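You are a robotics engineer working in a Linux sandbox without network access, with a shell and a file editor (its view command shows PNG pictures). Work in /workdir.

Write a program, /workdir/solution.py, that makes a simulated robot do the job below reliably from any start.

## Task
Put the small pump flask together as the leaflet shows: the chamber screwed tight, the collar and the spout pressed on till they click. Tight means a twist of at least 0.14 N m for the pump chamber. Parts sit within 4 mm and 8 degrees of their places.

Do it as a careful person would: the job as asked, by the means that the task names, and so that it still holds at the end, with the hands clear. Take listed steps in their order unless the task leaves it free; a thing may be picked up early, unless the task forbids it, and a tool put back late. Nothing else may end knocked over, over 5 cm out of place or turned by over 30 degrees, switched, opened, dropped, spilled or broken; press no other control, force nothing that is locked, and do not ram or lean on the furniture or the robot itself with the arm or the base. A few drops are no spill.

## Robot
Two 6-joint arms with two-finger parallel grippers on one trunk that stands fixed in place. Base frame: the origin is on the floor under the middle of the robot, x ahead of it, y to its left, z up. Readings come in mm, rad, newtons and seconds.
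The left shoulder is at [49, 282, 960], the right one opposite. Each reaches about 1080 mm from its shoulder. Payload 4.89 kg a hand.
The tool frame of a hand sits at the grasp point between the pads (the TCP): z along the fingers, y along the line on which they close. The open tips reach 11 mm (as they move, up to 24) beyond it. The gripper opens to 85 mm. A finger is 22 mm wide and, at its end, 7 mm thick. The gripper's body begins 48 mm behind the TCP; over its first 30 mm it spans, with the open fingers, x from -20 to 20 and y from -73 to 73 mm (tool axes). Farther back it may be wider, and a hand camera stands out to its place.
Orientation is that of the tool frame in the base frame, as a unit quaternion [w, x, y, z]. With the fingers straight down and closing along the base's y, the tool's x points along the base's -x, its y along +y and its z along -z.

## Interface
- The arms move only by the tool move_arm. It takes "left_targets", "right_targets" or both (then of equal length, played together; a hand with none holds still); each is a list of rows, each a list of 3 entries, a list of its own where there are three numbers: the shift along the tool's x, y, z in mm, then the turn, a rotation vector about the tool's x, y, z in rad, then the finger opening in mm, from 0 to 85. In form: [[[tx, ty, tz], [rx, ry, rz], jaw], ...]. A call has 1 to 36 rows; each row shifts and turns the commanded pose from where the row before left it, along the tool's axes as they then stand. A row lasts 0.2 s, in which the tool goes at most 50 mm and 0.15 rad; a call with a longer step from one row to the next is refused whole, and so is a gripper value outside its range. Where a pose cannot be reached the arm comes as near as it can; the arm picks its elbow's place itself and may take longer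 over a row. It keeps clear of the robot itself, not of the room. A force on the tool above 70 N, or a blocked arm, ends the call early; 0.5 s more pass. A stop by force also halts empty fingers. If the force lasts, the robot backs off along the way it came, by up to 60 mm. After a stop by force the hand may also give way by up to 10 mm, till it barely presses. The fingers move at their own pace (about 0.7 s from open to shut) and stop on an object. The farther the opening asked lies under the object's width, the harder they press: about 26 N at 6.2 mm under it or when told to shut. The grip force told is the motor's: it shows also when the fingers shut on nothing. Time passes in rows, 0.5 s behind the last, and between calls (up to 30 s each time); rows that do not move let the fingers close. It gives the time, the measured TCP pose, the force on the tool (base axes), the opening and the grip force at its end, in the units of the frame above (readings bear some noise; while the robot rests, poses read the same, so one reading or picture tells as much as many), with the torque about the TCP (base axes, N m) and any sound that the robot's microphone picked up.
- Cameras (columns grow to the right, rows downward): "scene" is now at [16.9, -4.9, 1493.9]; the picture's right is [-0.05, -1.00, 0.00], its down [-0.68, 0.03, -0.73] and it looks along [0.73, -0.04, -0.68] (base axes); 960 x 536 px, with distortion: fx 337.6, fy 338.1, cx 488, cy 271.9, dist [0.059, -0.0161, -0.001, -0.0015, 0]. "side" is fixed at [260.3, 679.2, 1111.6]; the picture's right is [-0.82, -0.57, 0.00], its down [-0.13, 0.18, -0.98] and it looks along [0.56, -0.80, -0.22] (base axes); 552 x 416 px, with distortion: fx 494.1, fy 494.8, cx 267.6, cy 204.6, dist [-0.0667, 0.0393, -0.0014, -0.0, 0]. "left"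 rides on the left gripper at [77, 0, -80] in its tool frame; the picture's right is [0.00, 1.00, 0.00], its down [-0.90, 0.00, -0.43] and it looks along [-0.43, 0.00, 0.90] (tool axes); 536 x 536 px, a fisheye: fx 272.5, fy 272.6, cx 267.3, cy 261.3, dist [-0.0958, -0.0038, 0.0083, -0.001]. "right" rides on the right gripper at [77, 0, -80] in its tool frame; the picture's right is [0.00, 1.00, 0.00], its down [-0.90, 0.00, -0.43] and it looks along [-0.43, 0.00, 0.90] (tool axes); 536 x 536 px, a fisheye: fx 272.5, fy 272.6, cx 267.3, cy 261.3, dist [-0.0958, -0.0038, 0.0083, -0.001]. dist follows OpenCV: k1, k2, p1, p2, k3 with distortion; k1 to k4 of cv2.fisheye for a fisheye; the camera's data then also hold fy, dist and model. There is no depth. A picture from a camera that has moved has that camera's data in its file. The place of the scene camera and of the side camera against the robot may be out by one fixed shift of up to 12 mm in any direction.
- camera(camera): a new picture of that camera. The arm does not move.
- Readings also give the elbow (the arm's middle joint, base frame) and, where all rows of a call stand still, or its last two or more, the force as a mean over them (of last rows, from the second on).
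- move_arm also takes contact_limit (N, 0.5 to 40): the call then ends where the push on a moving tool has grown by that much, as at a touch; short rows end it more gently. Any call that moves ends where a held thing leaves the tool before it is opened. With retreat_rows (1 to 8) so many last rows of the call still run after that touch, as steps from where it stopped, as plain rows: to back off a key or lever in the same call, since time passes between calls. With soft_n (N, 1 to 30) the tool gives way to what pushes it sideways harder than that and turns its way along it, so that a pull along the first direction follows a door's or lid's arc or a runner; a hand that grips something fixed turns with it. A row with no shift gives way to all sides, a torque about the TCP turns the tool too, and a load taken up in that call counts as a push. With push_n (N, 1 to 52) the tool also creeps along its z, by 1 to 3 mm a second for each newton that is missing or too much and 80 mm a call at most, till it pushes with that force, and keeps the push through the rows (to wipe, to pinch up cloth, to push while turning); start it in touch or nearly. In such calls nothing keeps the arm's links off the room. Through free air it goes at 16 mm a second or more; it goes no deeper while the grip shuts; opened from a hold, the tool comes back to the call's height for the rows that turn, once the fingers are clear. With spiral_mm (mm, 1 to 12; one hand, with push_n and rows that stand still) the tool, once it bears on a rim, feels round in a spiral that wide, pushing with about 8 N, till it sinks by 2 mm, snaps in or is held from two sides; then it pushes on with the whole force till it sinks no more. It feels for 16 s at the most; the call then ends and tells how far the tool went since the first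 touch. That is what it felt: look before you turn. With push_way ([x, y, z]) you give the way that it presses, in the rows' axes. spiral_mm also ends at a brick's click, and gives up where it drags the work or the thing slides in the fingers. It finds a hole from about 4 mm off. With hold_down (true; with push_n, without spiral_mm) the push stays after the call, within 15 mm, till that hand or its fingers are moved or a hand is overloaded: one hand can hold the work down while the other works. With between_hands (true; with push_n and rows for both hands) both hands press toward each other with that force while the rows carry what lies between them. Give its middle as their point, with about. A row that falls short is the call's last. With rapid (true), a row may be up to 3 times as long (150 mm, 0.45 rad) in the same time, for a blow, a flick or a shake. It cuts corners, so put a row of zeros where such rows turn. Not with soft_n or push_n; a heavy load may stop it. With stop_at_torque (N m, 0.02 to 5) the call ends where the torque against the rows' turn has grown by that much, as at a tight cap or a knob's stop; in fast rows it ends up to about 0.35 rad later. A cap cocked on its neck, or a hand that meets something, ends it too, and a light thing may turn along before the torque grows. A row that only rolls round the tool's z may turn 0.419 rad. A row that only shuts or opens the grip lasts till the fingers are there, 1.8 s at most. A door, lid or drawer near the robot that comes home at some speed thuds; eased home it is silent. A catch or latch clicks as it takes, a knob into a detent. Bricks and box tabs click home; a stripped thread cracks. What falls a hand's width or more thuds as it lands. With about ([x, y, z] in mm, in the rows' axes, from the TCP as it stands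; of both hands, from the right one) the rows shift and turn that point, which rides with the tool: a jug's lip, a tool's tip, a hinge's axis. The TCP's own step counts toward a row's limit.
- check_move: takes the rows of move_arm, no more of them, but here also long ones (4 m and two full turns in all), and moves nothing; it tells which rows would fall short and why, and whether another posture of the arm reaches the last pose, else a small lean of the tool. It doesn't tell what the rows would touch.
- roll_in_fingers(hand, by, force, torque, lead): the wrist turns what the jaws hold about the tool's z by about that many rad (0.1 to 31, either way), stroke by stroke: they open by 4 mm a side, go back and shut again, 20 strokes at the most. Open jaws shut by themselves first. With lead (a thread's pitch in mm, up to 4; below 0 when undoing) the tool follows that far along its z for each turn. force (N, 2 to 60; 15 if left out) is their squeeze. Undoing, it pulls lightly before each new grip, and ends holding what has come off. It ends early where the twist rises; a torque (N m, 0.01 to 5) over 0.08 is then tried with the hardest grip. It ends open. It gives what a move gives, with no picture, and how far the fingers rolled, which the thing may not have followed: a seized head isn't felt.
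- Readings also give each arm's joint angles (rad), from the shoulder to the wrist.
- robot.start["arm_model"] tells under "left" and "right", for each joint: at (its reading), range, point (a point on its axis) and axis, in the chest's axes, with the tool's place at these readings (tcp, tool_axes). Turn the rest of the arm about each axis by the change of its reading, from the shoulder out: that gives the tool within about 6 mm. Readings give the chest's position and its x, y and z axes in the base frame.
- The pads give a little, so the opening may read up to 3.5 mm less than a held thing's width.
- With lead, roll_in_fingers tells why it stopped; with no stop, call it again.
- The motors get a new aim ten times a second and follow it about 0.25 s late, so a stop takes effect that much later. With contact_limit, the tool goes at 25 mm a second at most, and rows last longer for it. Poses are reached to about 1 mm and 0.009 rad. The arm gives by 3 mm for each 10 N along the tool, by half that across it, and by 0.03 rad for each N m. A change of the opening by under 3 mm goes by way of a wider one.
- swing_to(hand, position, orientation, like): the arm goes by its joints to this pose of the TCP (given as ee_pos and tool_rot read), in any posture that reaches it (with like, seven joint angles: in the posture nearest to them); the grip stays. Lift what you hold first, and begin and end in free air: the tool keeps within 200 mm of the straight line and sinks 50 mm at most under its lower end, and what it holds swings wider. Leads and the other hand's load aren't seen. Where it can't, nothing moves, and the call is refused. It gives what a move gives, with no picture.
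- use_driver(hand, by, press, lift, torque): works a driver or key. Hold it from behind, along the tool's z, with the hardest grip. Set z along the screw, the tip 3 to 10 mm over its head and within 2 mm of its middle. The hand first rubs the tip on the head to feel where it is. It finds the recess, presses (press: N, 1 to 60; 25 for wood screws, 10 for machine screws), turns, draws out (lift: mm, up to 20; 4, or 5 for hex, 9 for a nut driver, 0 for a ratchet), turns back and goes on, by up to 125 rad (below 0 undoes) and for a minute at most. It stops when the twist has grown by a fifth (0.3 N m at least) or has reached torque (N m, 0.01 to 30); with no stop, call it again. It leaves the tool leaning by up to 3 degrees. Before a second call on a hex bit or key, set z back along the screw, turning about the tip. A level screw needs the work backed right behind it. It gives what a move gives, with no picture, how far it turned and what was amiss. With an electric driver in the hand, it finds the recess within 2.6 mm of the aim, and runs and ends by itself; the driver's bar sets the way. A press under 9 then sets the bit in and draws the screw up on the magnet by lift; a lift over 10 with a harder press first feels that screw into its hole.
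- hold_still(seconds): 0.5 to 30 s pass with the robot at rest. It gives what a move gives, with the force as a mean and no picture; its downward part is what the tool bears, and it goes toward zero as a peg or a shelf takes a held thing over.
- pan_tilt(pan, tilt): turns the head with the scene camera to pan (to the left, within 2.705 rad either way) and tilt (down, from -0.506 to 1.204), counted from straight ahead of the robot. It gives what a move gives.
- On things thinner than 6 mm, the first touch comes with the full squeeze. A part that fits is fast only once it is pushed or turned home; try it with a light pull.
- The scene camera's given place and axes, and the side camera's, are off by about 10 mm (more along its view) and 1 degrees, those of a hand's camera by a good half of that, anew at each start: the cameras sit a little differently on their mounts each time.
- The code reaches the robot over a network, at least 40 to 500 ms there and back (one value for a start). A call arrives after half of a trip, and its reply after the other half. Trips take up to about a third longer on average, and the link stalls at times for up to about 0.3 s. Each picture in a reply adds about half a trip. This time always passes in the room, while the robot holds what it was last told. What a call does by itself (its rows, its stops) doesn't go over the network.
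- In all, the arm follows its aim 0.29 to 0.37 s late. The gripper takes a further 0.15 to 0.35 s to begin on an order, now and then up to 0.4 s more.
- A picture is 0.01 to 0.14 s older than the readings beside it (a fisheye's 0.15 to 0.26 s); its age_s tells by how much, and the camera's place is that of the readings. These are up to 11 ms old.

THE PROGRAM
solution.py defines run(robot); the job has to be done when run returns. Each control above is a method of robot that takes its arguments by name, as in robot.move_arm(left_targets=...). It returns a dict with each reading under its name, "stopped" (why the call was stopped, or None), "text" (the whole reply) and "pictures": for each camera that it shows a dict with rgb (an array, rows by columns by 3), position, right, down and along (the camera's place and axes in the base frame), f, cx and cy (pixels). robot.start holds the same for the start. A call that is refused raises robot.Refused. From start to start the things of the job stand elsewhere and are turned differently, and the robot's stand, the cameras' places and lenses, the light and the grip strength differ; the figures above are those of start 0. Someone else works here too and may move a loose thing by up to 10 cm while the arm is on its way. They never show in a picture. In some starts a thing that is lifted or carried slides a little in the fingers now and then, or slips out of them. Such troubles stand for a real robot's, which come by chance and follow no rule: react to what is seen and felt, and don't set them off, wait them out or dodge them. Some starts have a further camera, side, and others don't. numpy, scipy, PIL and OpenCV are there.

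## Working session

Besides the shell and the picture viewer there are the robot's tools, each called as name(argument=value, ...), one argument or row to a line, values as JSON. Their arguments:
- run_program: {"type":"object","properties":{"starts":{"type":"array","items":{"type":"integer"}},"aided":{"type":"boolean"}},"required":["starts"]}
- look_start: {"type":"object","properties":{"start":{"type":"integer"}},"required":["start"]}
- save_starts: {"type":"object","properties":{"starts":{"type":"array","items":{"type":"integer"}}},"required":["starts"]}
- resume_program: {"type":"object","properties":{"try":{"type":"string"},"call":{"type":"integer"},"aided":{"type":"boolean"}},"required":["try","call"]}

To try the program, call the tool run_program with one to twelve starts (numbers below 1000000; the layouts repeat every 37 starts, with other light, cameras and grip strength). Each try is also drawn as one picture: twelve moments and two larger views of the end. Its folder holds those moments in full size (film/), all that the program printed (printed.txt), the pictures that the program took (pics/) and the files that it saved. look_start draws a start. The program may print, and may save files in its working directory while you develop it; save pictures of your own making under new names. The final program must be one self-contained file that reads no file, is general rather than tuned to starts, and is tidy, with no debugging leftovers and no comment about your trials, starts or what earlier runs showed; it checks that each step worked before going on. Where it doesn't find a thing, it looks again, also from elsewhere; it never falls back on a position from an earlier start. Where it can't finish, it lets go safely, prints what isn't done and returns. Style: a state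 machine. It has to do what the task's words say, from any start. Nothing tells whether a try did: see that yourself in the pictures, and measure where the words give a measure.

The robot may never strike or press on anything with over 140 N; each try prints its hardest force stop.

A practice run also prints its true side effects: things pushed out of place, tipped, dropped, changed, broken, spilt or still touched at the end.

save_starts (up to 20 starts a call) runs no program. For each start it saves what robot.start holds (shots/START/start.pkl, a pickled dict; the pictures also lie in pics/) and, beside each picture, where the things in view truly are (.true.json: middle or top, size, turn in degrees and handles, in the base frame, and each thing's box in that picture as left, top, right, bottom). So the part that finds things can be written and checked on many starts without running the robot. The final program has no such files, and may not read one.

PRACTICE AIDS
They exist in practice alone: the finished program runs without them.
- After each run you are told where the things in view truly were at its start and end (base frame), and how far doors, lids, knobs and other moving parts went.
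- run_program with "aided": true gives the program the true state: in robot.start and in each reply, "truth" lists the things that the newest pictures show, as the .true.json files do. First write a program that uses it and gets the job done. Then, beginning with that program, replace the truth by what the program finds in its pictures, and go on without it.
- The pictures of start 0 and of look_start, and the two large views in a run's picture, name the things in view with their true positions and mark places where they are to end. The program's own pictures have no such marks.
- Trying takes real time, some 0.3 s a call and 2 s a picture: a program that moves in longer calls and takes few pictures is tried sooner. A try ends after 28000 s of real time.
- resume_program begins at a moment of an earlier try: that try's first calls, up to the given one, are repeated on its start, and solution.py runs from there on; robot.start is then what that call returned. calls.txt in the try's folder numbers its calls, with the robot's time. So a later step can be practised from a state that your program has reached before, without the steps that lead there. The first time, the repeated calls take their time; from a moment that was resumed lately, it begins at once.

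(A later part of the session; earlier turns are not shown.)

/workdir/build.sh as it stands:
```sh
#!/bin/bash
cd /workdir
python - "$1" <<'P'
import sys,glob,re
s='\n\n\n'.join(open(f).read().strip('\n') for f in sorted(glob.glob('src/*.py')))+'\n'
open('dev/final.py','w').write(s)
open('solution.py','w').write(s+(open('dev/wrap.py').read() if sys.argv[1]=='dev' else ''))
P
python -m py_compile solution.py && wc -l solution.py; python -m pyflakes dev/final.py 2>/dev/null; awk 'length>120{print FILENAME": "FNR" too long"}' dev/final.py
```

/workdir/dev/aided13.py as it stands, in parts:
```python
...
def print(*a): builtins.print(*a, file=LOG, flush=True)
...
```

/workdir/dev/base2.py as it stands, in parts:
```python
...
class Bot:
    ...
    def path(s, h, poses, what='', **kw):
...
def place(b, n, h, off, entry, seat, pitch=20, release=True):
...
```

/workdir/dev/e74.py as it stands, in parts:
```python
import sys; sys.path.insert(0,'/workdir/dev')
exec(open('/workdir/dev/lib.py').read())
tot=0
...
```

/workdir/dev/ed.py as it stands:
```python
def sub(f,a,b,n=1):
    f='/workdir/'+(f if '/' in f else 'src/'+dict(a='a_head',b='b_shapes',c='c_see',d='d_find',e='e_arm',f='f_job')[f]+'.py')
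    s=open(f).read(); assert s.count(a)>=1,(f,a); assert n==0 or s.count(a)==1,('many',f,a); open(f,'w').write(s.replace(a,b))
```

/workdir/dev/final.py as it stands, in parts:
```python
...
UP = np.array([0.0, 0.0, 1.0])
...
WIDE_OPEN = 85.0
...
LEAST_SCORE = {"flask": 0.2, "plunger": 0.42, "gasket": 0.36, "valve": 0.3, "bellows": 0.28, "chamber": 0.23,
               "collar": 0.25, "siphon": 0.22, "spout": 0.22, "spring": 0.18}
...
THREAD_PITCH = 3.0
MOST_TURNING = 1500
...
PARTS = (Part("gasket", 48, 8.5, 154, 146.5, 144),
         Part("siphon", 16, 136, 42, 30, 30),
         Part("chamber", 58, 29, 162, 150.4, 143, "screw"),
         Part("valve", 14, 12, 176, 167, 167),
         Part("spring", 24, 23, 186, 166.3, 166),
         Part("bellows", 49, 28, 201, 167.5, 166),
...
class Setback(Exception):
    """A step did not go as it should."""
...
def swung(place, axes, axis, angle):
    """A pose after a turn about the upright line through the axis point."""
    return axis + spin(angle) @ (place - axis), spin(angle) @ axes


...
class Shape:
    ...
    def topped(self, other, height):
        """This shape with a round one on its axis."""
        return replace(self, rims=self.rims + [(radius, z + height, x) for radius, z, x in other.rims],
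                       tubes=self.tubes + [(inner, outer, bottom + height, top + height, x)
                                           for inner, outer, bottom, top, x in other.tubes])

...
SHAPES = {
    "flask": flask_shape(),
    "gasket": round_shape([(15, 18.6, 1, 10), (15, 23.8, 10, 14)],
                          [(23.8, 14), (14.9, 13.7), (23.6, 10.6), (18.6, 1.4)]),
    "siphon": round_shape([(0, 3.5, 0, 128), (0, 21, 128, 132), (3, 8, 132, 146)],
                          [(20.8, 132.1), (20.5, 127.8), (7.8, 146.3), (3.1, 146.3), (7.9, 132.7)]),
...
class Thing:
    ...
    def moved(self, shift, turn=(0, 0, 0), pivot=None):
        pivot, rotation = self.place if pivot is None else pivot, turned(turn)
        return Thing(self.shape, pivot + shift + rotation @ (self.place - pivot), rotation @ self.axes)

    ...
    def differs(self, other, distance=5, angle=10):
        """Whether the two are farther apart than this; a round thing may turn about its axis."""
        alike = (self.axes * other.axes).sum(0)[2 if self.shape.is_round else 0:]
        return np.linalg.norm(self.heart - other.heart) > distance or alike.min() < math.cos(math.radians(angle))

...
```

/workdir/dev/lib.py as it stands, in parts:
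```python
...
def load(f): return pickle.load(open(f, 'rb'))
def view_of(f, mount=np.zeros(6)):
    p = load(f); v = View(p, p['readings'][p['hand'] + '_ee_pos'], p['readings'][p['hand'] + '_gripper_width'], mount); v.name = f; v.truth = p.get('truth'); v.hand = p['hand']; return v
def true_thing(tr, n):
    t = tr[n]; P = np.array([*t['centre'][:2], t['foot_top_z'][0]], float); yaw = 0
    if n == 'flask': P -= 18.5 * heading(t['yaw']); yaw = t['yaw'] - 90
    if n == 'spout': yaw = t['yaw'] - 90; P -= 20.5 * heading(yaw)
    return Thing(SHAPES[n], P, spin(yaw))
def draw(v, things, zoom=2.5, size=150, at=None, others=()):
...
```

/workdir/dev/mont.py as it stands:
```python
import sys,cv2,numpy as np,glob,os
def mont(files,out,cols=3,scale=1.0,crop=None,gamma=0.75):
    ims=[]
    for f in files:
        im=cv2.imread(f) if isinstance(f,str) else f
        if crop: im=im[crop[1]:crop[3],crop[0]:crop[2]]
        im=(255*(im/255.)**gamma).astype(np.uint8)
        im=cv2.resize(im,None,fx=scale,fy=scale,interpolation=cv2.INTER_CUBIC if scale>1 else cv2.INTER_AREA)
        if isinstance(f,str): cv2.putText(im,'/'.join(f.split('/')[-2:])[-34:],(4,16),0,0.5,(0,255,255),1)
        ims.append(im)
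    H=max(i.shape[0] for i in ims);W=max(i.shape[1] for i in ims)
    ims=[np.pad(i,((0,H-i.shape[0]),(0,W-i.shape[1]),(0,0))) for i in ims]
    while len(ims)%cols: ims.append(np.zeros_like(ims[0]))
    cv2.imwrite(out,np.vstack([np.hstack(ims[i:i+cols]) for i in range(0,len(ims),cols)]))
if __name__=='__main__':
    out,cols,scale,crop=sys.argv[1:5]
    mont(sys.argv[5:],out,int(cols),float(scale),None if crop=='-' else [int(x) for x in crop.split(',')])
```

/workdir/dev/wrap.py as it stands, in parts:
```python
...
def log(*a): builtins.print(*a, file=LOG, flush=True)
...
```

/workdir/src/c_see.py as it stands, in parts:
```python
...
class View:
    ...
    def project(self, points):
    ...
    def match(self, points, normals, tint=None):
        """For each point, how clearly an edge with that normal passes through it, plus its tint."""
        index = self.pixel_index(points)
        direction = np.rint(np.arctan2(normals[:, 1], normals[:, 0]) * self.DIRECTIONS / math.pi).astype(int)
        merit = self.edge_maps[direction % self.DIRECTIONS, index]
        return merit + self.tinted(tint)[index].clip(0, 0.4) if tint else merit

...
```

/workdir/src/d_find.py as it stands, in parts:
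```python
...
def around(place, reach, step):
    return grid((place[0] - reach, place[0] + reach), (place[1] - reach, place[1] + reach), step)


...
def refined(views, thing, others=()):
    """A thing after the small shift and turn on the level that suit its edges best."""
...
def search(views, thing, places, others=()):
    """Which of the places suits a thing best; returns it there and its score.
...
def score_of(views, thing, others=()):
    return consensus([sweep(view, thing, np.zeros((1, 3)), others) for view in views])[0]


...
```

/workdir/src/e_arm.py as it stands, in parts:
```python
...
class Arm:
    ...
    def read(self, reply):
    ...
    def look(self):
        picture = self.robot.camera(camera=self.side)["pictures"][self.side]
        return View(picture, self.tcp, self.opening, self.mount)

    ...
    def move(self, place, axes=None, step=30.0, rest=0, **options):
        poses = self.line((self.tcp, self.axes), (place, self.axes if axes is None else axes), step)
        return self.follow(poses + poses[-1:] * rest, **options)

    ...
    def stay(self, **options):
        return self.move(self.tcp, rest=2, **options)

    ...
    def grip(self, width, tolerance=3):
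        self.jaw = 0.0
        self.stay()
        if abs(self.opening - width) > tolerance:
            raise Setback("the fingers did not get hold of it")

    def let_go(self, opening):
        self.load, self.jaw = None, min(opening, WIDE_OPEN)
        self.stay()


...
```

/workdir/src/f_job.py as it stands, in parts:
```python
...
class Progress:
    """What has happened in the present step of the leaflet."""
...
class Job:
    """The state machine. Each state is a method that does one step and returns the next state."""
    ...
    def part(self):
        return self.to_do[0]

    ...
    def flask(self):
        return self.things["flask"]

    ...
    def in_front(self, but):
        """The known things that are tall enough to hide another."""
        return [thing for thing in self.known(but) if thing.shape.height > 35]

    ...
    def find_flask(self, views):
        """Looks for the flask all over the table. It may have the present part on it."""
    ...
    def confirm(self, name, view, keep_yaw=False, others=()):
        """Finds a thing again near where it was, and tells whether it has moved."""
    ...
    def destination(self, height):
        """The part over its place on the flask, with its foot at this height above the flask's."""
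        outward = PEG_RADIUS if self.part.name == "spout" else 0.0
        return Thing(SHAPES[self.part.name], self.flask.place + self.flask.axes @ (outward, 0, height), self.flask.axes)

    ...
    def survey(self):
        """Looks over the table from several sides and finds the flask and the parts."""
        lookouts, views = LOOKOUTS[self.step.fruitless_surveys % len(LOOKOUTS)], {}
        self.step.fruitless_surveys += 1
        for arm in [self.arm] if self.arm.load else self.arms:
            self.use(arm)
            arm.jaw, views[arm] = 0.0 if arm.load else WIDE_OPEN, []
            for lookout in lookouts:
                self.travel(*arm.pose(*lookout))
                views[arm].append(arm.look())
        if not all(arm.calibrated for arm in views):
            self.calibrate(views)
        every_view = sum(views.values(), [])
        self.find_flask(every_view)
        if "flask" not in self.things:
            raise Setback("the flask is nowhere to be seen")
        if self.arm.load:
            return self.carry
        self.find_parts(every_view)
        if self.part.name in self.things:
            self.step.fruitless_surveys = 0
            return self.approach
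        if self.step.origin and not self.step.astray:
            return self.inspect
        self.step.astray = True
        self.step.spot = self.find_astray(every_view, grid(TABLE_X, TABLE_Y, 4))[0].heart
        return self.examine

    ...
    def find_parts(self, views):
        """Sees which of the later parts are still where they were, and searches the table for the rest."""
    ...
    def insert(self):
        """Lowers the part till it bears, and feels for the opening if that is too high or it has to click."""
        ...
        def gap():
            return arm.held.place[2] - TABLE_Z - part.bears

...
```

```bash
cd /workdir; export OMP_NUM_THREADS=1; cat > dev/e75.py <<'E'
# benchmark of the spout's confirm
import sys; sys.path.insert(0,'/workdir/dev')
exec(open('/workdir/dev/lib.py').read())
from multiprocessing import Pool
if len(sys.argv)>1: exec(open(sys.argv[1]).read())
def one(f):
    p=load(f)
    if 'mount' not in p or 'spout' not in (p.get('truth') or {}) or p['truth']['spout']['tilt']>2: return None
    v=view_of(f,p['mount']); t=true_thing(v.truth,'spout')
    if t.place[2]>745 or math.dist(t.place[:2],v.tcp[:2])>80: return None
    fs=SHAPES['flask']
    for q in PARTS[:8]: fs=fs.topped(SHAPES[q.name],q.seat)
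    fl=replace(true_thing(v.truth,'flask'),shape=fs); out=[]; t0=time.process_time()
    for sh,yaw in (((0,0,0),0),((4,-3,0),3),((-20,15,0),40)):
        pr=t.moved(sh,(0,0,yaw)); r,s=search([v],pr,around(pr.heart,55,1.5),[fl]); out.append((r.differs(t,3.5,6),s))
    k=refined([v],t,[fl]); fl2=refined([v],t.moved(0,(0,0,180),t.place+20*t.axes[:,0]),[fl])
    return f,np.array(out,float),score_of([v],k,[fl]),score_of([v],fl2,[fl]),(time.process_time()-t0)/3
fs=sorted(glob.glob('/workdir/runs/0[1-9][0-9]_*/*_spout_approach.pkl')+glob.glob('/workdir/runs/0[1-9][0-9]_*/*_spout_descend.pkl'))
with Pool(2) as P: R=[r for r in P.map(one,fs) if r]
for st in ('approach','descend'):
    rs=[r for r in R if st in r[0]]; print(st,len(rs),'bad',sum(r[1][:,0] for r in rs),'flip ratio',np.percentile([r[3]/(r[2]+1e-6) for r in rs],[50,90,100]),'cpu %.1f'%np.mean([r[4] for r in rs]))
    for r in rs:
        if r[1][:,0].any(): print('   ',r[0][14:],r[1].ravel(),'true %.2f flipped %.2f'%r[2:4])
E
time python dev/e75.py
```

```text
approach 108 bad [26. 25. 28.] flip ratio [0.9  1.01 1.4 ] cpu 0.8
    017_start13/080_spout_approach.pkl [0.   0.35 0.   0.35 1.   0.34] true 0.34 flipped 0.32
    017_start13/090_spout_approach.pkl [1.   0.38 1.   0.38 1.   0.37] true 0.36 flipped 0.37
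    017_start13/110_spout_approach.pkl [1.   0.42 1.   0.42 1.   0.41] true 0.40 flipped 0.39
    017_start13/130_spout_approach.pkl [1.  0.4 1.  0.4 1.  0.4] true 0.37 flipped 0.36
    017_start13/131_spout_approach.pkl [0.   0.41 0.   0.41 1.   0.37] true 0.41 flipped 0.30
    017_start13/140_spout_approach.pkl [0.   0.38 0.   0.38 1.   0.38] true 0.38 flipped 0.32
    017_start13/141_spout_approach.pkl [0.   0.34 1.   0.33 0.   0.32] true 0.35 flipped 0.33
    017_start16/057_spout_approach.pkl [1.   0.37 1.   0.35 1.   0.36] true 0.32 flipped 0.30
    017_start19/069_spout_approach.pkl [1.   0.62 1.   0.61 1.   0.61] true 0.59 flipped 0.62
    021_start11/130_spout_approach.pkl [1.   0.32 0.   0.34 0.   0.34] true 0.33 flipped 0.30
    021_start4/141_spout_approach.pkl [1.   0.38 1.   0.29 1.   0.34] true 0.26 flipped 0.33
    021_start4/151_spout_approach.pkl [1.   0.35 1.   0.34 1.   0.34] true 0.36 flipped 0.33
    021_start4/161_spout_approach.pkl [1.   0.38 1.   0.34 1.   0.38] true 0.27 flipped 0.32
    021_start4/171_spout_approach.pkl [1.   0.37 1.   0.37 1.   0.37] true 0.30 flipped 0.36
    021_start4/181_spout_approach.pkl [1.   0.33 1.   0.35 1.   0.33] true 0.26 flipped 0.27
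    021_start4/191_spout_approach.pkl [1.   0.36 1.   0.4  1.   0.39] true 0.29 flipped 0.34
    021_start4/201_spout_approach.pkl [1.   0.34 1.   0.33 1.   0.37] true 0.27 flipped 0.33
    022_start41/077_spout_approach.pkl [1.   0.55 0.   0.53 1.   0.53] true 0.53 flipped 0.52
    022_start41/078_spout_approach.pkl [1.   0.51 1.   0.51 1.   0.5 ] true 0.48 flipped 0.43
    022_start52/057_spout_approach.pkl [1.   0.48 1.   0.47 1.   0.47] true 0.47 flipped 0.46
    022_start52/058_spout_approach.pkl [1.   0.34 1.   0.36 1.   0.36] true 0.33 flipped 0.30
    022_start52/068_spout_approach.pkl [1.   0.51 1.   0.5  1.   0.49] true 0.48 flipped 0.46
    024_start80/076_spout_approach.pkl [1.   0.37 0.   0.35 0.   0.35] true 0.24 flipped 0.34
    024_start80/090_spout_approach.pkl [1.   0.52 1.   0.53 1.   0.53] true 0.03 flipped -0.02
    027_start111/073_spout_approach.pkl [0.   0.53 1.   0.54 1.   0.54] true 0.53 flipped 0.53
    027_start112/081_spout_approach.pkl [0.   0.32 1.   0.34 0.   0.33] true 0.33 flipped 0.25
    027_start112/091_spout_approach.pkl [0.   0.33 1.   0.35 1.   0.33] true 0.33 flipped 0.28
    027_start116/062_spout_approach.pkl [1.   0.32 0.   0.31 1.   0.33] true 0.31 flipped 0.32
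    027_start116/063_spout_approach.pkl [1.   0.38 1.   0.38 1.   0.38] true 0.28 flipped 0.24
    027_start116/064_spout_approach.pkl [1.   0.34 0.   0.33 1.   0.35] true 0.30 flipped 0.27
    027_start116/068_spout_approach.pkl [1.   0.33 1.   0.33 0.   0.33] true 0.33 flipped 0.31
    027_start116/069_spout_approach.pkl [1.   0.38 1.   0.37 1.   0.38] true 0.33 flipped 0.26
    027_start116/070_spout_approach.pkl [1.   0.33 0.   0.31 0.   0.31] true 0.32 flipped 0.28
    027_start44/068_spout_approach.pkl [0.   0.29 1.   0.34 1.   0.34] true 0.30 flipped 0.27
descend 57 bad [2. 5. 4.] flip ratio [0.74 0.85 0.9 ] cpu 0.9
    021_start11/131_spout_descend.pkl [0.   0.3  0.   0.33 1.   0.32] true 0.38 flipped 0.27
    021_start4/142_spout_descend.pkl [0.   0.4  1.   0.35 0.   0.4 ] true 0.40 flipped 0.32
    021_start4/192_spout_descend.pkl [0.   0.42 0.   0.42 1.   0.39] true 0.42 flipped 0.35
    023_start87/134_spout_descend.pkl [0.   0.3  1.   0.35 0.   0.3 ] true 0.31 flipped 0.18
    024_start80/091_spout_descend.pkl [1.   0.49 1.   0.47 1.   0.4 ] true 0.00 flipped -0.11
    027_start112/082_spout_descend.pkl [0.   0.35 1.   0.35 1.   0.34] true 0.33 flipped 0.23
    027_start39/068_spout_descend.pkl [1.   0.38 0.   0.38 0.   0.4 ] true 0.41 flipped 0.32
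    027_start39/073_spout_descend.pkl [0.   0.41 1.   0.39 0.   0.4 ] true 0.44 flipped 0.34
real	3m39.216s
user	6m58.235s
sys	0m2.190s
```

```bash
cd /workdir; for d in runs/01[79]* runs/022* runs/027*; do grep -h -B1 "mounts" $d/log.txt | grep -o "spout err \[[^]]*\] y[-0-9]*" | sed "s|^|$d |"; done | awk '{print}' | python -c "
import sys,re
n=0
for l in sys.stdin:
    v=[float(x) for x in re.findall(r'-?\d+\.?\d*',l.split('err')[1])]; n+=1
    if abs(v[0])>2.5 or abs(v[1])>2.5 or abs(v[3])>5: print(l.strip())
print(n)"; cat > dev/e76.py <<'E'
import sys; sys.path.insert(0,'/workdir/dev')
exec(open('/workdir/dev/lib.py').read())
ims=[]
for f in sys.argv[1:]:
    p=load(f); v=view_of(f,p['mount']); t=refined([v],true_thing(v.truth,'spout'))
    size=int(110*270/np.linalg.norm(t.place-v.eye)); at=v.project(t.place+20*t.axes[:,0]+10*UP)
    ims.append(np.vstack([cv2.resize(draw(v,k,zoom=300/size,size=size,at=at),(300,300)) for k in ([],[t])]))
cv2.imwrite('v/a.png',np.hstack(ims))
E
python dev/e76.py runs/027_start116/063*.pkl runs/027_start111/073*.pkl runs/027_start112/082*.pkl runs/027_start39/068*.pkl runs/027_start119/058*.pkl
```

```text
runs/017_start16 spout err [236.1 -80.8   0. ] y-103
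runs/017_start16 spout err [237.4 -81.5   0. ] y-103
runs/019_start13 spout err [ 1.2 47.   0. ] y179
runs/022_start44 spout err [103.8  -5.3  12.5] y-66
runs/022_start44 spout err [104.2  -5.   12.5] y-66
runs/022_start44 spout err [104.   -4.8  12.5] y-66
runs/022_start44 spout err [104.1  -5.4  12.5] y-67
runs/022_start44 spout err [98.6  0.5 12.5] y-66
runs/022_start44 spout err [104.1  -5.   12.5] y-66
runs/022_start44 spout err [104.1  -5.   12.5] y-66
runs/022_start44 spout err [ 159.5 -292.1    2. ] y159
runs/022_start44 spout err [104.5  -5.1  12.5] y-66
139
```

View /workdir/v/a.png

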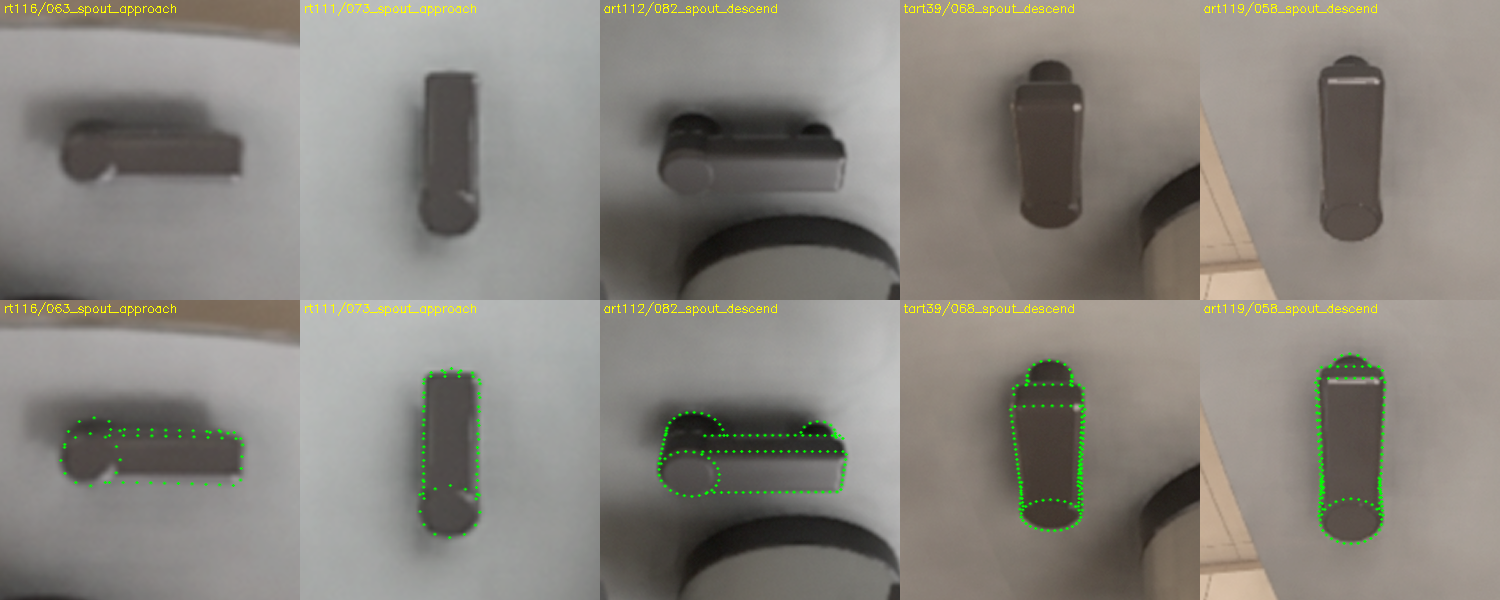

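```bash
cd /workdir; export OMP_NUM_THREADS=1; PYTHONPATH=dev python - <<'E'
from ed import sub
sub('b','''            lines += [((x0, y, z), (x1, y, z)) for y in (y0, y1) for z in (z0, z1)]
            lines += [((x1, y0, z), (x1, y1, z)) for z in (z0, z1)]
''','''            lines += [((x, y, z), (x + 9, y, z)) for x in (x0 + 3, x1 - 9) for y in (y0, y1) for z in (z0, z1)]
            lines += [((x1, y0, z), (x1, y1, z)) for z in (z0, z1)] + [((x1, y, z0), (x1, y, z1)) for y in (y0, y1)]
''')
E
sed -e 's/^    for sh,yaw in (.*/    for sh,yaw in (((0,0,0),0),((4,-3,0),3),((-20,15,0),40))[:int(os.environ.get("K",3))]:/' -i dev/e75.py; time K=1 python dev/e75.py
```

```text
approach 108 bad [14.] flip ratio [0.79 0.93 1.15] cpu 0.2
    017_start19/069_spout_approach.pkl [1.  0.5] true 0.50 flipped 0.49
    021_start4/141_spout_approach.pkl [1.  0.4] true 0.24 flipped 0.28
    021_start4/151_spout_approach.pkl [1.   0.34] true 0.33 flipped 0.26
    021_start4/161_spout_approach.pkl [1.   0.33] true 0.24 flipped 0.27
    021_start4/171_spout_approach.pkl [1.   0.39] true 0.28 flipped 0.31
    021_start4/181_spout_approach.pkl [1.   0.31] true 0.27 flipped 0.23
    021_start4/191_spout_approach.pkl [1.   0.31] true 0.31 flipped 0.27
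    021_start4/201_spout_approach.pkl [1.   0.34] true 0.26 flipped 0.25
    022_start41/078_spout_approach.pkl [1.   0.45] true 0.39 flipped 0.39
    022_start52/058_spout_approach.pkl [1.   0.33] true 0.31 flipped 0.26
    022_start53/057_spout_approach.pkl [1.   0.41] true 0.37 flipped 0.26
    023_start87/133_spout_approach.pkl [1.   0.32] true 0.33 flipped 0.28
    024_start80/090_spout_approach.pkl [1.   0.45] true 0.02 flipped -0.00
    027_start111/074_spout_approach.pkl [1.   0.45] true 0.39 flipped 0.41
descend 57 bad [2.] flip ratio [0.65 0.78 6.98] cpu 0.2
    021_start4/152_spout_descend.pkl [1.   0.36] true 0.37 flipped 0.30
    024_start80/091_spout_descend.pkl [1.   0.45] true -0.01 flipped -0.10
real	1m0.260s
user	1m53.446s
sys	0m1.928s
```

```bash
cd /workdir; export OMP_NUM_THREADS=1; PYTHONPATH=dev python - <<'E'
from ed import sub
sub('f','''        if score < LEAST_SCORE[name]:
            raise Setback(f"the {name} is not where it was")
''','''        if score < LEAST_SCORE[name]:
            raise Setback(f"the {name} is not where it was")
        if name == "spout":   # from afar, its two ends look alike
            unmoved = refined([view], before, others)
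            if score_of([view], unmoved, others) * (1 + (math.dist(view.eye, before.place) / 400) ** 2) > score:
                found = unmoved
''')
E
python - <<'E'
s=open('/workdir/dev/e75.py').read()
s=s.replace("[fl]); out.append(","[fl]); u=refined([v],pr,[fl]); r=u if score_of([v],u,[fl])*(1+(math.dist(v.eye,pr.place)/400)**2)>s else r; out.append(").replace("r.differs(t,3.5,6)","r.differs(t,3.5 if 'desc' in f else 5,6)")
open('/workdir/dev/e75.py','w').write(s)
E
time python dev/e75.py; python dev/e76.py runs/021_start4/141*.pkl runs/021_start4/152*.pkl runs/022_start53/057*.pkl
```

```text
approach 108 bad [ 3.  8. 13.] flip ratio [0.79 0.93 1.15] cpu 0.8
    021_start4/141_spout_approach.pkl [1.   0.4  1.   0.33 1.   0.33] true 0.24 flipped 0.28
    021_start4/151_spout_approach.pkl [0.   0.34 1.   0.33 0.   0.3 ] true 0.33 flipped 0.26
    021_start4/161_spout_approach.pkl [0.   0.33 1.   0.33 1.   0.33] true 0.24 flipped 0.27
    021_start4/171_spout_approach.pkl [1.   0.39 1.   0.36 1.   0.36] true 0.28 flipped 0.31
    021_start4/191_spout_approach.pkl [0.   0.31 1.   0.38 1.   0.39] true 0.31 flipped 0.27
    021_start4/201_spout_approach.pkl [0.   0.34 0.   0.31 1.   0.37] true 0.26 flipped 0.25
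    022_start41/078_spout_approach.pkl [0.   0.45 0.   0.45 1.   0.42] true 0.39 flipped 0.39
    022_start43/068_spout_approach.pkl [0.   0.39 0.   0.4  1.   0.41] true 0.40 flipped 0.33
    022_start52/058_spout_approach.pkl [0.   0.33 0.   0.33 1.   0.32] true 0.31 flipped 0.26
    023_start87/133_spout_approach.pkl [0.   0.32 0.   0.31 1.   0.33] true 0.33 flipped 0.28
    024_start80/090_spout_approach.pkl [1.   0.45 1.   0.47 1.   0.48] true 0.02 flipped -0.00
    027_start111/074_spout_approach.pkl [0.   0.45 0.   0.44 1.   0.43] true 0.39 flipped 0.41
    027_start112/091_spout_approach.pkl [0.   0.29 0.   0.3  1.   0.3 ] true 0.30 flipped 0.22
    027_start116/063_spout_approach.pkl [0.   0.31 1.   0.31 0.   0.32] true 0.30 flipped 0.24
    027_start116/069_spout_approach.pkl [0.   0.32 1.   0.32 1.   0.33] true 0.32 flipped 0.29
descend 57 bad [1. 2. 3.] flip ratio [0.65 0.78 6.98] cpu 1.0
    021_start4/142_spout_descend.pkl [0.   0.39 1.   0.35 0.   0.4 ] true 0.39 flipped 0.33
    021_start4/192_spout_descend.pkl [0.   0.42 0.   0.42 1.   0.35] true 0.42 flipped 0.32
    024_start80/077_spout_descend.pkl [0.   0.37 0.   0.36 1.   0.25] true 0.36 flipped 0.25
    024_start80/091_spout_descend.pkl [1.   0.45 1.   0.38 1.   0.4 ] true -0.01 flipped -0.10
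real	3m55.074s
user	7m16.264s
sys	0m2.307s
```

View /workdir/v/a.png

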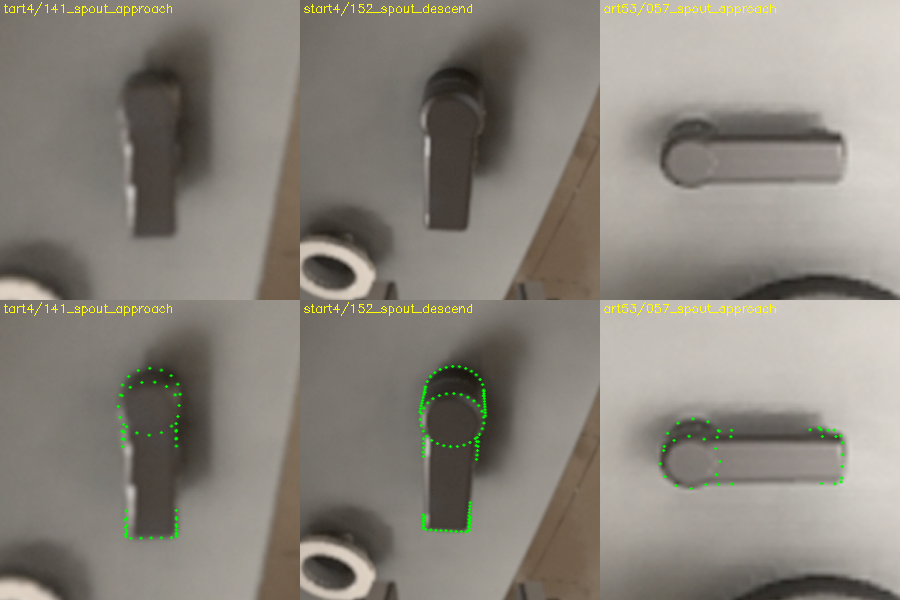

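```bash
cd /workdir; export OMP_NUM_THREADS=1; cat dev/ex.py; cat > dev/e77.py <<'E'
# first survey again from saved pictures, with the mounts of the run
import sys; sys.path.insert(0,'/workdir/dev')
exec(open('/workdir/dev/lib.py').read())
for f in ('e_arm','f_job'): exec(compile(open(f'/workdir/src/{f}.py').read(), f, 'exec'))
from multiprocessing import Pool
def one(d):
    fs=sorted(glob.glob(d+'/*.pkl'))
    if len(fs)<20 or 'gasket_survey' not in fs[7]: return None
    mounts={}
    for f in fs[8:]:
        p=load(f)
        if 'mount' not in p: return None
        if p['mount'].any() and 'survey' not in f: mounts.setdefault(p['hand'],p['mount'])
        if len(mounts)==2: break
    else: return None
    vs=[view_of(f,mounts[load(f)['hand']]) for f in fs[:8]]; tr=vs[-1].truth
    j=Job.__new__(Job); j.to_do,j.step,j.flask_shape,j.things,j.holders=list(PARTS),Progress(),SHAPES['flask'],{},{}
    j.find_flask(vs); j.find_parts(vs); bad=[]
    for n in LEAST_SCORE:
        if n not in j.things: bad.append(n+' missing')
        elif j.things[n].differs(true_thing(tr,n),4,8): bad.append('%s %s'%(n,j.things[n].place-true_thing(tr,n).place))
    return d[14:],bad,[score_of(vs,j.things[n],j.in_front(n)) if n in j.things else 0 for n in LEAST_SCORE]
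ds=sorted(d for k in sys.argv[1:] for d in glob.glob('/workdir/runs/'+k+'*'))
with Pool(2) as P: R=[r for r in P.map(one,ds,1) if r]
print(len(R)); [print(*r[:2]) for r in R if r[1]]
print(list(LEAST_SCORE)); print(np.sort([r[2] for r in R],axis=0)[[0,1,2,len(R)//2]])
E
time python dev/e77.py 017 019 022 027; python dev/e71.py spout
```

```text
import sys; sys.path.insert(0,'/workdir/dev')
exec(open('/workdir/dev/lib.py').read())
exec(open('/workdir/src/e_arm.py').read()); exec(open('/workdir/src/f_job.py').read())
class R:
    Refused=KeyError
    start={f'{h}_{k}':v for h in('left','right') for k,v in dict(tool_rot=[0,0,1,0],ee_pos=[600,0,1060],ft_force=[0,0,0],torque=[0,0,0],gripper_width=85).items()}
def case(run,k,n=3):
    fs=[glob.glob(f'/workdir/runs/{run}/{i:03d}_*.pkl')[0] for i in range(k,k+n)]
    P=[load(f) for f in fs]; V=[view_of(f,p['mount']) for f,p in zip(fs,P)]; name=os.path.basename(fs[0]).split('_')[1]
    j=Job(R); j.to_do=[p for p in PARTS if p.name==name]
    for m,(p,a) in load(glob.glob(f'/workdir/runs/{run}/009_*.pkl')[0])['things'].items(): j.note(m,Thing(SHAPES[m],p,a))
    j.things={m:Thing(SHAPES[m],p,a) for m,(p,a) in P[0]['things'].items() if m!=name}
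    return j,V,name,V[0].tcp*(1,1,0)
41
['flask', 'plunger', 'gasket', 'valve', 'bellows', 'chamber', 'collar', 'siphon', 'spout', 'spring']
[[0.37 0.55 0.59 0.34 0.41 0.32 0.37 0.36 0.25 0.24]
 [0.37 0.56 0.63 0.49 0.42 0.33 0.37 0.37 0.26 0.24]
 [0.37 0.61 0.63 0.53 0.45 0.35 0.37 0.41 0.27 0.25]
 [0.41 0.77 0.67 0.59 0.49 0.44 0.45 0.72 0.38 0.29]]
spout    57 bad [ 0  1  4  0 28 21] side [0.5 0.5 0.6 0.5 1.  0.7] z [ 0.1  0.2 -0.5  0.1 -0.1  0.5] tilt95 [ 0.  0.  2.  0. 15. 12.]
real	5m49.740s
user	11m20.636s
sys	0m1.280s
```

```bash
cd /workdir; for d in runs/022* runs/027*; do echo $d $(grep -o "flask yaw [-0-9]*" $d/log.txt | awk '{print $3}' | tr '\n' ' '); done; awk '/== insert chamber/,/== check chamber/' runs/027_start117/log.txt | cut -c1-150 | tail -32; grep -B8 -A3 "siphon: the flask\|chamber: the flask" runs/027_start117/log.txt | cut -c1-150
```

```text
runs/022_start39 -76 -76
runs/022_start41 -88 -88 -91 -90 -90 -90 -90 -90 -90
runs/022_start43 -85 -85 -128 -128 -128 -128 -128 -128 -127
runs/022_start44 -101 -101 -110 -110 -110 -110 -110 -110 -110
runs/022_start45 -80 -80 -80 -80 -81 -81 -81 -81 -81
runs/022_start46 -92 -93 -103 -103 -103 -103 -103 -103 -103
runs/022_start48 -81 -81 -84 -84 -84 -84 -84 -84 -83
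runs/022_start50 -85 -85 -87 -87 -87 -87 -87 -87 -87
runs/022_start52 -89 -89 -91 -90 -90 -90 -90 -90 -90
runs/022_start53 -79 -80 -91 -91 -90 -90 -90 -90 -90
runs/022_start54 -101 -101 -107 -107 -107 -107 -107 -107 -107
runs/022_start56 -84 -84 -86 -85 -85 -85 -85 -85 -85
runs/027_start111 -101 -101 -102 -102 -103 -103 -103 -103 -103
runs/027_start112 -99 -99 -110 -110 -110 -110 -110 -110 -110
runs/027_start113 -77 -77 -89 -89 -89 -86 -86 -86 -84
runs/027_start114 -97 -97 -104 -104 -104
runs/027_start115 -88 -88 -99 -99 -98 -98 -98 -98 -99
runs/027_start116 -92 -92 -119 -119 -119 -119 -119 -119 -119
runs/027_start117 -85 -85 -107 -107 -107 -107 -107 -107 -107
runs/027_start118 -101 -101 -110 -110 -110 -110 -110 -110 -109
runs/027_start119 -80 -80 -83 -83 -83 -82 -82 -82 -82
runs/027_start120 -94 -94 -96 -96 -96 -96 -96 -96 -95
runs/027_start39 -76 -76 -78 -78 -78 -78 -78 -78 -78
runs/027_start44 -101 -101 -114 -114 -114 -114 -114 -114 -117
  #126 [273] l 3r  [861.8, 19.0, 933.4] y34 p20 F [-2.2  2.1  5.7] Tz 0.02 w 57.9  
  #127 [278] l 24r stop_at [868.8, 26.5, 933.3] y-86 p20 F [1.5 4.5 8.3] Tz 0.03 w 57.9  
  #128 [281] l 3r  [868.9, 27.1, 933.2] y-86 p20 F [0.2 0.4 0.1] Tz -0.02 w 85.0  
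  #129 [286] l 20r  [862.1, 16.2, 927.9] y34 p20 F [ 0.1 -1.2  0.3] Tz -0.03 w 85.0  
  #130 [287] l 2r  [862.0, 18.4, 931.6] y34 p20 F [ 0.1 -0.1  0.3] Tz 0.0 w 85.0  
  #131 [289] l 3r  [862.0, 18.7, 932.1] y34 p20 F [-1.1  0.4 -0. ] Tz 0.0 w 57.4  
  #132 [290] l 3r  [862.0, 18.6, 932.1] y34 p20 F [-3.3  0.6  4.8] Tz -0.01 w 57.4  
  #133 [296] l 24r stop_at [868.5, 28.0, 932.7] y-86 p20 F [2.4 3.4 7.8] Tz 0.06 w 57.4  
  #134 [299] l 3r  [868.6, 28.8, 932.4] y-86 p20 F [0.2 0.2 0. ] Tz 0.0 w 85.2  
  #135 [304] l 20r  [861.6, 14.9, 926.2] y33 p20 F [1.1 0.2 0.3] Tz 0.02 w 85.2  
  #136 [305] l 2r  [862.3, 19.0, 930.6] y33 p20 F [-0.2 -1.6 -0.3] Tz 0.0 w 85.2  
  #137 [308] l 3r  [862.3, 18.6, 930.9] y34 p20 F [ 0.2 -0.3  0.1] Tz 0.01 w 58.1  
  #138 [309] l 3r  [862.3, 18.6, 930.9] y34 p20 F [ 1.  -1.4  4.7] Tz 0.02 w 58.1  
  #139 [315] l 24r stop_at [866.9, 27.8, 931.5] y-86 p20 F [2.3 3.9 7.5] Tz 0.1 w 57.7  
  #140 [318] l 3r  [866.9, 28.2, 931.5] y-86 p21 F [ 0.1  0.4 -0.1] Tz 0.01 w 84.7  
  #141 [322] l 20r  [862.0, 16.6, 925.0] y33 p20 F [ 0.4 -0.1 -0.9] Tz 0.04 w 84.7  
  #142 [324] l 2r  [863.0, 18.7, 929.6] y33 p20 F [ 0.7 -0.5 -0.2] Tz -0.01 w 84.7  
  #143 [326] l 3r  [862.8, 18.6, 930.0] y33 p20 F [-0.4  0.1  0.1] Tz -0.03 w 58.2  
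  #144 [327] l 3r  [862.7, 18.6, 930.0] y33 p20 F [ 0.3 -0.3  4.5] Tz -0.01 w 58.2  
NOTE [327] MOVED flask [870.0, 6.0, 817.0] -92.0 -> [864.0, 0.0, 817.0] -107.0 0
  #145 [331] l 24r stop_at [861.7, 23.5, 929.5] y-39 p21 F [-0.3 -0.9  1.7] Tz -0.27 w 58.2 the torque grew by the amount asked; the 
  #146 [333] l 4r  [861.6, 23.5, 929.4] y-39 p21 F [-0.6  0.   8.2] Tz -0.21 w 58.2  
  #147 [334] l 3r  [861.8, 23.6, 929.3] y-40 p21 F [-1.6  0.7 10.9] Tz 0.23 w 58.2  
  #148 [336] l 3r  [861.9, 23.8, 929.3] y-42 p21 F [ 2.   0.5 11. ] Tz 0.24 w 58.2  
  #149 [337] l 3r  [862.1, 24.0, 929.3] y-44 p21 F [ 1.8  0.9 11.9] Tz 0.25 w 58.2  
  #150 [338] l 3r  [862.8, 24.3, 929.1] y-46 p21 F [-1.8  1.8 11.8] Tz 0.26 w 58.2  
  #151 [340] l 3r  [863.0, 24.4, 928.9] y-48 p21 F [ 0.9  1.  12.2] Tz 0.35 w 58.2  
  #152 [341] l 2r  [863.1, 24.1, 929.0] y-48 p21 F [2.4 1.  2.6] Tz 0.12 w 58.2  
== release chamber @152
  #153 [343] l 3r  [863.2, 24.2, 929.0] y-48 p21 F [ 0.3 -0.1  0. ] Tz -0.01 w 68.3  
  #154 [346] l 9r  [862.8, 25.2, 977.2] y-49 p21 F [-0.2  0.1  0.2] Tz 0.0 w 68.3  
== check chamber @154
  #53 [113] l 5r  [871.1, 262.4, 973.3] y-11 p20 F [-0.4 -0.2  0. ] Tz 0.03 w 15.9  
   -> flask err [ 0.1 -0.2  0. ] y-1 siphon err [ 0.4 -0.6  0.4] cpu 0
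== carry siphon @53
  #55 [116] l 7r  [870.9, 263.3, 1093.2] y-11 p20 F [ 0.8  0.5 -1. ] Tz -0.01 w 15.9  
  #56 [119] l 10r  [861.0, 25.1, 1093.6] y-26 p20 F [ 0.2 -0.5 -0.1] Tz 0.01 w 15.9  
  #57 pic 018_siphon_carry
     seek flask 0.47 [865.7  21.8 740. ] y-138 
   -> flask err [-0.7  0.3  0. ] y37 siphon err [ 4.1 -2.6 -0.4] cpu 0
NOTE siphon: the flask has moved
== recover siphon @57
  #58 [123] l 15r contact [860.5, 25.2, 1139.5] y-26 p20 F [0.1 0.2 0.2] Tz -0.04 w 15.9  
== carry siphon @58
--
  #82 [168] l 5r  [868.2, 166.1, 847.6] y-17 p20 F [0.  0.5 0. ] Tz -0.02 w 58.2  
   -> flask err [-0.2 -0.6  0. ] y36 chamber err [-0.1 -0.1 -0.2] cpu 0
== carry chamber @82
  #84 [171] l 8r  [867.8, 165.2, 997.9] y-17 p20 F [ 0.9 -0.2  0.1] Tz 0.01 w 58.2  
  #85 [173] l 7r  [861.9, 20.9, 997.8] y-26 p20 F [ 0.4 -0.5 -0.1] Tz 0.01 w 58.2  
  #86 pic 025_chamber_carry
     seek flask 0.42 [866.6  20.7 740. ] y-176 
   -> flask err [ 0.3 -0.8  0. ] y-1 chamber err [-0.5 -0.  -0.1] cpu 0
NOTE chamber: the flask has moved
== recover chamber @86
  #87 [177] l 15r contact [861.9, 22.5, 1041.9] y-26 p20 F [0.2 0.7 0. ] Tz -0.01 w 58.2  
== carry chamber @87
```

```bash
cd /workdir; python - <<'E'
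import glob,re,collections
n=collections.Counter(); Y=[]
for f in sorted(glob.glob('runs/0[12][0-9]_*/log.txt')):
    st=None
    for l in open(f):
        if l.startswith('=='): st=l.split()[1:3]
        m=re.match(r'\s+-> .*flask err \[([^]]*)\] y(-?\d+)',l)
        if m and st[0]=='carry':
            n[st[1]]+=1; e=[float(x) for x in m[1].split()]
            if st[1]=='spout': Y.append(int(m[2]))
            if abs(int(m[2]))>4 or max(map(abs,e))>2.5: print(f[5:-8],st,m[1],m[2])
print(n, collections.Counter(Y))
E
for r in 027_start116 022_start43; do awk '/== insert chamber/,/== check chamber/' runs/$r/log.txt | grep -A12 stop_at | grep -v " w 8[45]" | cut -c1-130 | tail -22; echo; done
```

```text
027_start116 ['carry', 'siphon'] 0.1 2.6 0.  -0
027_start117 ['carry', 'siphon'] -0.7  0.3  0.  37
027_start117 ['carry', 'siphon'] -0.5 -0.5  0.  36
Counter({'bellows': 76, 'chamber': 66, 'plunger': 61, 'siphon': 60, 'spout': 59, 'valve': 58, 'gasket': 54, 'spring': 54, 'collar': 43}) Counter({0: 38, 1: 11, -1: 10})
  #117 [256] l 3r  [809.2, 1.7, 933.6] y31 p20 F [ 0.6 -1.6  1.2] Tz 0.02 w 56.9  
  #118 [258] l 3r  [809.7, 1.7, 933.6] y31 p20 F [ 0.3 -2.9  5.8] Tz -0.04 w 56.9  
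  #119 [263] l 24r stop_at [812.9, 10.7, 932.5] y-89 p20 F [ 2.  -1.4  3.2] Tz 0.05 w 56.9  
  #123 [273] l 3r  [809.4, 2.2, 933.8] y31 p19 F [ 0.5 -1.8  0.3] Tz -0.02 w 58.2  
  #124 [275] l 3r  [809.4, 2.0, 933.6] y31 p20 F [ 0.1 -3.9  5. ] Tz 0.04 w 58.2  
  #125 [280] l 24r stop_at [810.5, 9.4, 932.8] y-89 p20 F [-1.1 -2.6  2.8] Tz 0.01 w 58.2  
  #129 [291] l 3r  [809.3, 2.4, 931.4] y31 p20 F [-0.6  1.2  0.2] Tz 0.0 w 58.0  
  #130 [292] l 3r  [809.2, 2.9, 931.2] y31 p20 F [-1.1  3.1  5.2] Tz -0.01 w 58.0  
  #131 [298] l 24r stop_at [811.5, 9.1, 930.0] y-89 p20 F [-3.2 -3.2  4.2] Tz 0.03 w 58.0  
  #135 [308] l 3r  [809.8, 3.2, 933.0] y31 p20 F [-1.6  1.8  2.7] Tz -0.03 w 56.7  
  #136 [310] l 3r  [809.6, 3.1, 932.9] y31 p20 F [-2.3  3.5  6.5] Tz 0.0 w 56.7  
  #137 [314] l 24r stop_at [809.9, 8.9, 931.7] y-50 p21 F [-1.4  0.2  1.4] Tz -0.12 w 56.7 the torque grew by the amount asked; th
  #138 [316] l 4r  [809.7, 8.9, 931.7] y-50 p21 F [-0.9  0.7  8.5] Tz -0.11 w 56.7  
  #139 [317] l 3r  [809.8, 9.0, 931.6] y-51 p21 F [-1.4  0.3 10.4] Tz 0.23 w 56.7  
  #140 [319] l 3r  [809.9, 9.1, 931.6] y-54 p21 F [-1.5  0.2 11.7] Tz 0.21 w 56.7  
  #141 [320] l 3r  [810.0, 9.2, 931.6] y-55 p21 F [-1.8  0.  11.6] Tz 0.25 w 56.7  
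  #142 [321] l 3r  [810.2, 9.0, 931.4] y-57 p21 F [ 0.8 -1.3 11.9] Tz 0.58 w 56.7  
  #143 [323] l 2r  [809.9, 9.0, 931.4] y-57 p21 F [0.4 0.2 4.2] Tz 0.34 w 56.7  
== release chamber @143
  #144 [324] l 3r  [810.0, 9.2, 928.2] y-58 p21 F [ 0.1 -0.   0.8] Tz -0.03 w 66.4  
  #145 [327] l 9r  [810.5, 9.5, 979.0] y-58 p21 F [-0.1  0.  -0.2] Tz -0.01 w 66.4  
== check chamber @145

NOTE [306] MOVED flask [870.0, 4.0, 817.0] -91.0 -> [866.0, -3.0, 818.0] -100.0 1
  #126 [311] l 24r stop_at [867.4, 26.2, 931.7] y-86 p21 F [ 4.4 -2.4  3.1] Tz 0.08 w 57.1  
  #130 [322] l 3r  [862.1, 15.6, 934.1] y33 p21 F [ 1.  -2.   2.8] Tz 0.0 w 57.9  
  #131 [323] l 3r  [861.6, 15.5, 934.1] y33 p21 F [ 2.1 -1.9  7.1] Tz -0.08 w 57.9  
NOTE [323] MOVED flask [866.0, -2.0, 819.0] -100.0 -> [854.0, 3.0, 819.0] -114.0 1
  #132 [329] l 24r stop_at [863.6, 27.2, 933.1] y-86 p21 F [-2.2 -1.6  7.7] Tz 0.02 w 57.9  
  #136 [339] l 3r  [860.4, 17.6, 932.1] y33 p20 F [-0.9  1.2  1.6] Tz -0.05 w 57.9  
  #137 [340] l 3r  [860.0, 17.9, 931.9] y33 p21 F [-2.9  2.6  8.7] Tz 0.0 w 57.9  
NOTE [340] MOVED flask [852.0, 2.0, 817.0] -114.0 -> [852.0, 11.0, 817.0] -126.0 0
  #138 [345] l 24r stop_at [863.3, 25.7, 930.9] y-58 p21 F [-1.2  0.6  1.3] Tz -0.16 w 57.9 the torque grew by the amount asked; t
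  #139 [347] l 4r  [863.3, 25.6, 930.9] y-58 p21 F [-2.9  0.9  6.6] Tz -0.16 w 57.9  
  #140 [348] l 3r  [863.3, 25.7, 930.9] y-60 p21 F [-3.4 -1.7 11.9] Tz 0.24 w 57.9  
  #141 [350] l 3r  [863.2, 25.7, 930.8] y-61 p21 F [-1.2 -0.4 11.9] Tz 0.23 w 57.9  
  #142 [351] l 3r  [863.2, 25.7, 930.8] y-63 p21 F [-0.2  0.2 13.1] Tz 0.25 w 57.9  
  #143 [353] l 3r  [863.1, 25.7, 930.8] y-65 p21 F [ 1.9 -0.1 10.9] Tz 0.23 w 57.9  
  #144 [354] l 3r  [863.2, 25.6, 930.8] y-67 p21 F [ 0.1 -0.1 11.2] Tz 0.2 w 57.9  
  #145 [356] l 3r  [863.5, 25.6, 930.7] y-69 p21 F [-1.  -0.1 11.2] Tz 0.65 w 57.9  
  #146 [357] l 2r  [863.5, 24.9, 930.9] y-70 p21 F [ 2.9 -1.6  5.8] Tz 0.15 w 57.9  
== release chamber @146
  #147 [360] l 3r  [863.6, 24.9, 930.9] y-70 p21 F [ 0.3  0.  -0.1] Tz -0.02 w 66.9  
  #148 [363] l 9r  [863.2, 25.1, 978.8] y-70 p21 F [-0.2  0.1  0.4] Tz -0.01 w 66.9  
== check chamber @148
```

```bash
cd /workdir; export OMP_NUM_THREADS=1; PYTHONPATH=dev python - <<'E'
from ed import sub
sub('a','"valve": 0.3,','"valve": 0.25,')
sub('a','"spout": 0.22,','"spout": 0.2,')
sub('a','''LIGHT_PUSHES = ({"push_n": 4}, {"push_n": 6, "spiral_mm": 3})
FIRM_PUSHES = ({"push_n": 14, "spiral_mm": 3}, {"push_n": 14})
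''','''# Pushes that seat a part: the force in N, and whether the hand feels round for the opening.
LIGHT_PUSHES = ((4, False), (6, True))
FIRM_PUSHES = ((14, True), (14, False))
''')
sub('a','''    fastening: str = ""
''','''    fastening: str = ""
    doubt: float = 3.0   # how far it may slide in the fingers unseen
''')
sub('a','"""A step of the leaflet. The three last heights are those of the part\'s foot over the flask\'s."""','"""A step of the leaflet. Entry, bears and seat are heights of the part\'s foot over the flask\'s."""')
sub('a','42, 30, 30)','42, 30, 30, doubt=6)')
sub('a','176, 167, 167)','176, 167, 167, doubt=5.5)')
sub('a','186, 166.3, 166)','186, 166.3, 166, doubt=6.5)')
sub('f','''    fruitless_surveys: int = 0
''','''    fruitless_surveys: int = 0
    insertions: int = 0
''')
sub('f','''        self.step.astray, self.step.spot = False, None
        if not arm.move(''','''        self.step.astray, self.step.spot = False, None
        self.step.insertions += 1
        if not arm.move(''')
sub('f','''        for push in FIRM_PUSHES if must_click else LIGHT_PUSHES:
            if not self.fast if must_click else gap() > 2.5:
                arm.stay(push_way=(-UP @ arm.axes).tolist(), **push)
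        if gap() > 3 and not''','''        for force, feels_round in FIRM_PUSHES if must_click else LIGHT_PUSHES:
            if not self.fast if must_click else gap() > 2.5:
                spiral = {"spiral_mm": 3 if self.step.insertions == 1 else 5} if feels_round else {}
                arm.stay(push_n=force, push_way=(-UP @ arm.axes).tolist(), **spiral)
        if gap() > part.doubt and not''')
sub('f','''        place, axes = swung(*middle, axis, stroke / 2)
        for done in range(0, MOST_TURNING, stroke):
            arm.let_go(WIDE_OPEN)
            sunk = min(THREAD_PITCH * done / 360, self.part.bears - self.part.seat)
            arm.move(place - sunk * UP, axes)
            arm.move(place - sunk * UP, axes, rest=1)
            arm.grip(self.part.width)
''','''        place, axes = swung(*middle, axis, stroke / 2)
        offset = place - axis
        for done in range(0, MOST_TURNING, stroke):
            arm.let_go(WIDE_OPEN)
            self.confirm("flask", arm.look(), keep_yaw=True, others=[self.destination(part.seat)])
            axis, sunk = self.flask.place, min(THREAD_PITCH * done / 360, part.bears - part.seat)
            arm.move(axis + offset - sunk * UP, axes)
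            arm.move(axis + offset - sunk * UP, axes, rest=1)
            arm.grip(part.width)
''')
sub('f','arm, axis = self.arm, self.flask.place\n','arm, part, axis = self.arm, self.part, self.flask.place\n')
sub('f','''self.confirm("flask", view, keep_yaw=True, others=[self.destination(part.seat)])''','''self.confirm("flask", view, keep_yaw=part.fastening != "screw", others=[self.destination(part.seat)])''')
E
./build.sh dev; cat dev/sc.py
```

```text
1653 solution.py
import re,glob,sys,collections
R=collections.defaultdict(list)
for f in sorted(sum([glob.glob(f'runs/{a}*/log.txt') for a in sys.argv[1:]],[])):
    st=None
    for l in open(f):
        if l.startswith('=='): st=l.split()[1]
        if l.startswith('     seek'):
            a=l.split()
            if 'axis' not in l: R[a[1],st].append(float(a[2]))
for n in 'flask gasket siphon chamber valve spring bellows plunger collar spout'.split():
    print(n,' | '.join('%s %s'%(s,' '.join('%d'%(100*x) for x in sorted(R[n,s])[:5])) for s in('survey','approach','descend','carry','aim','check') if R[n,s]))
```

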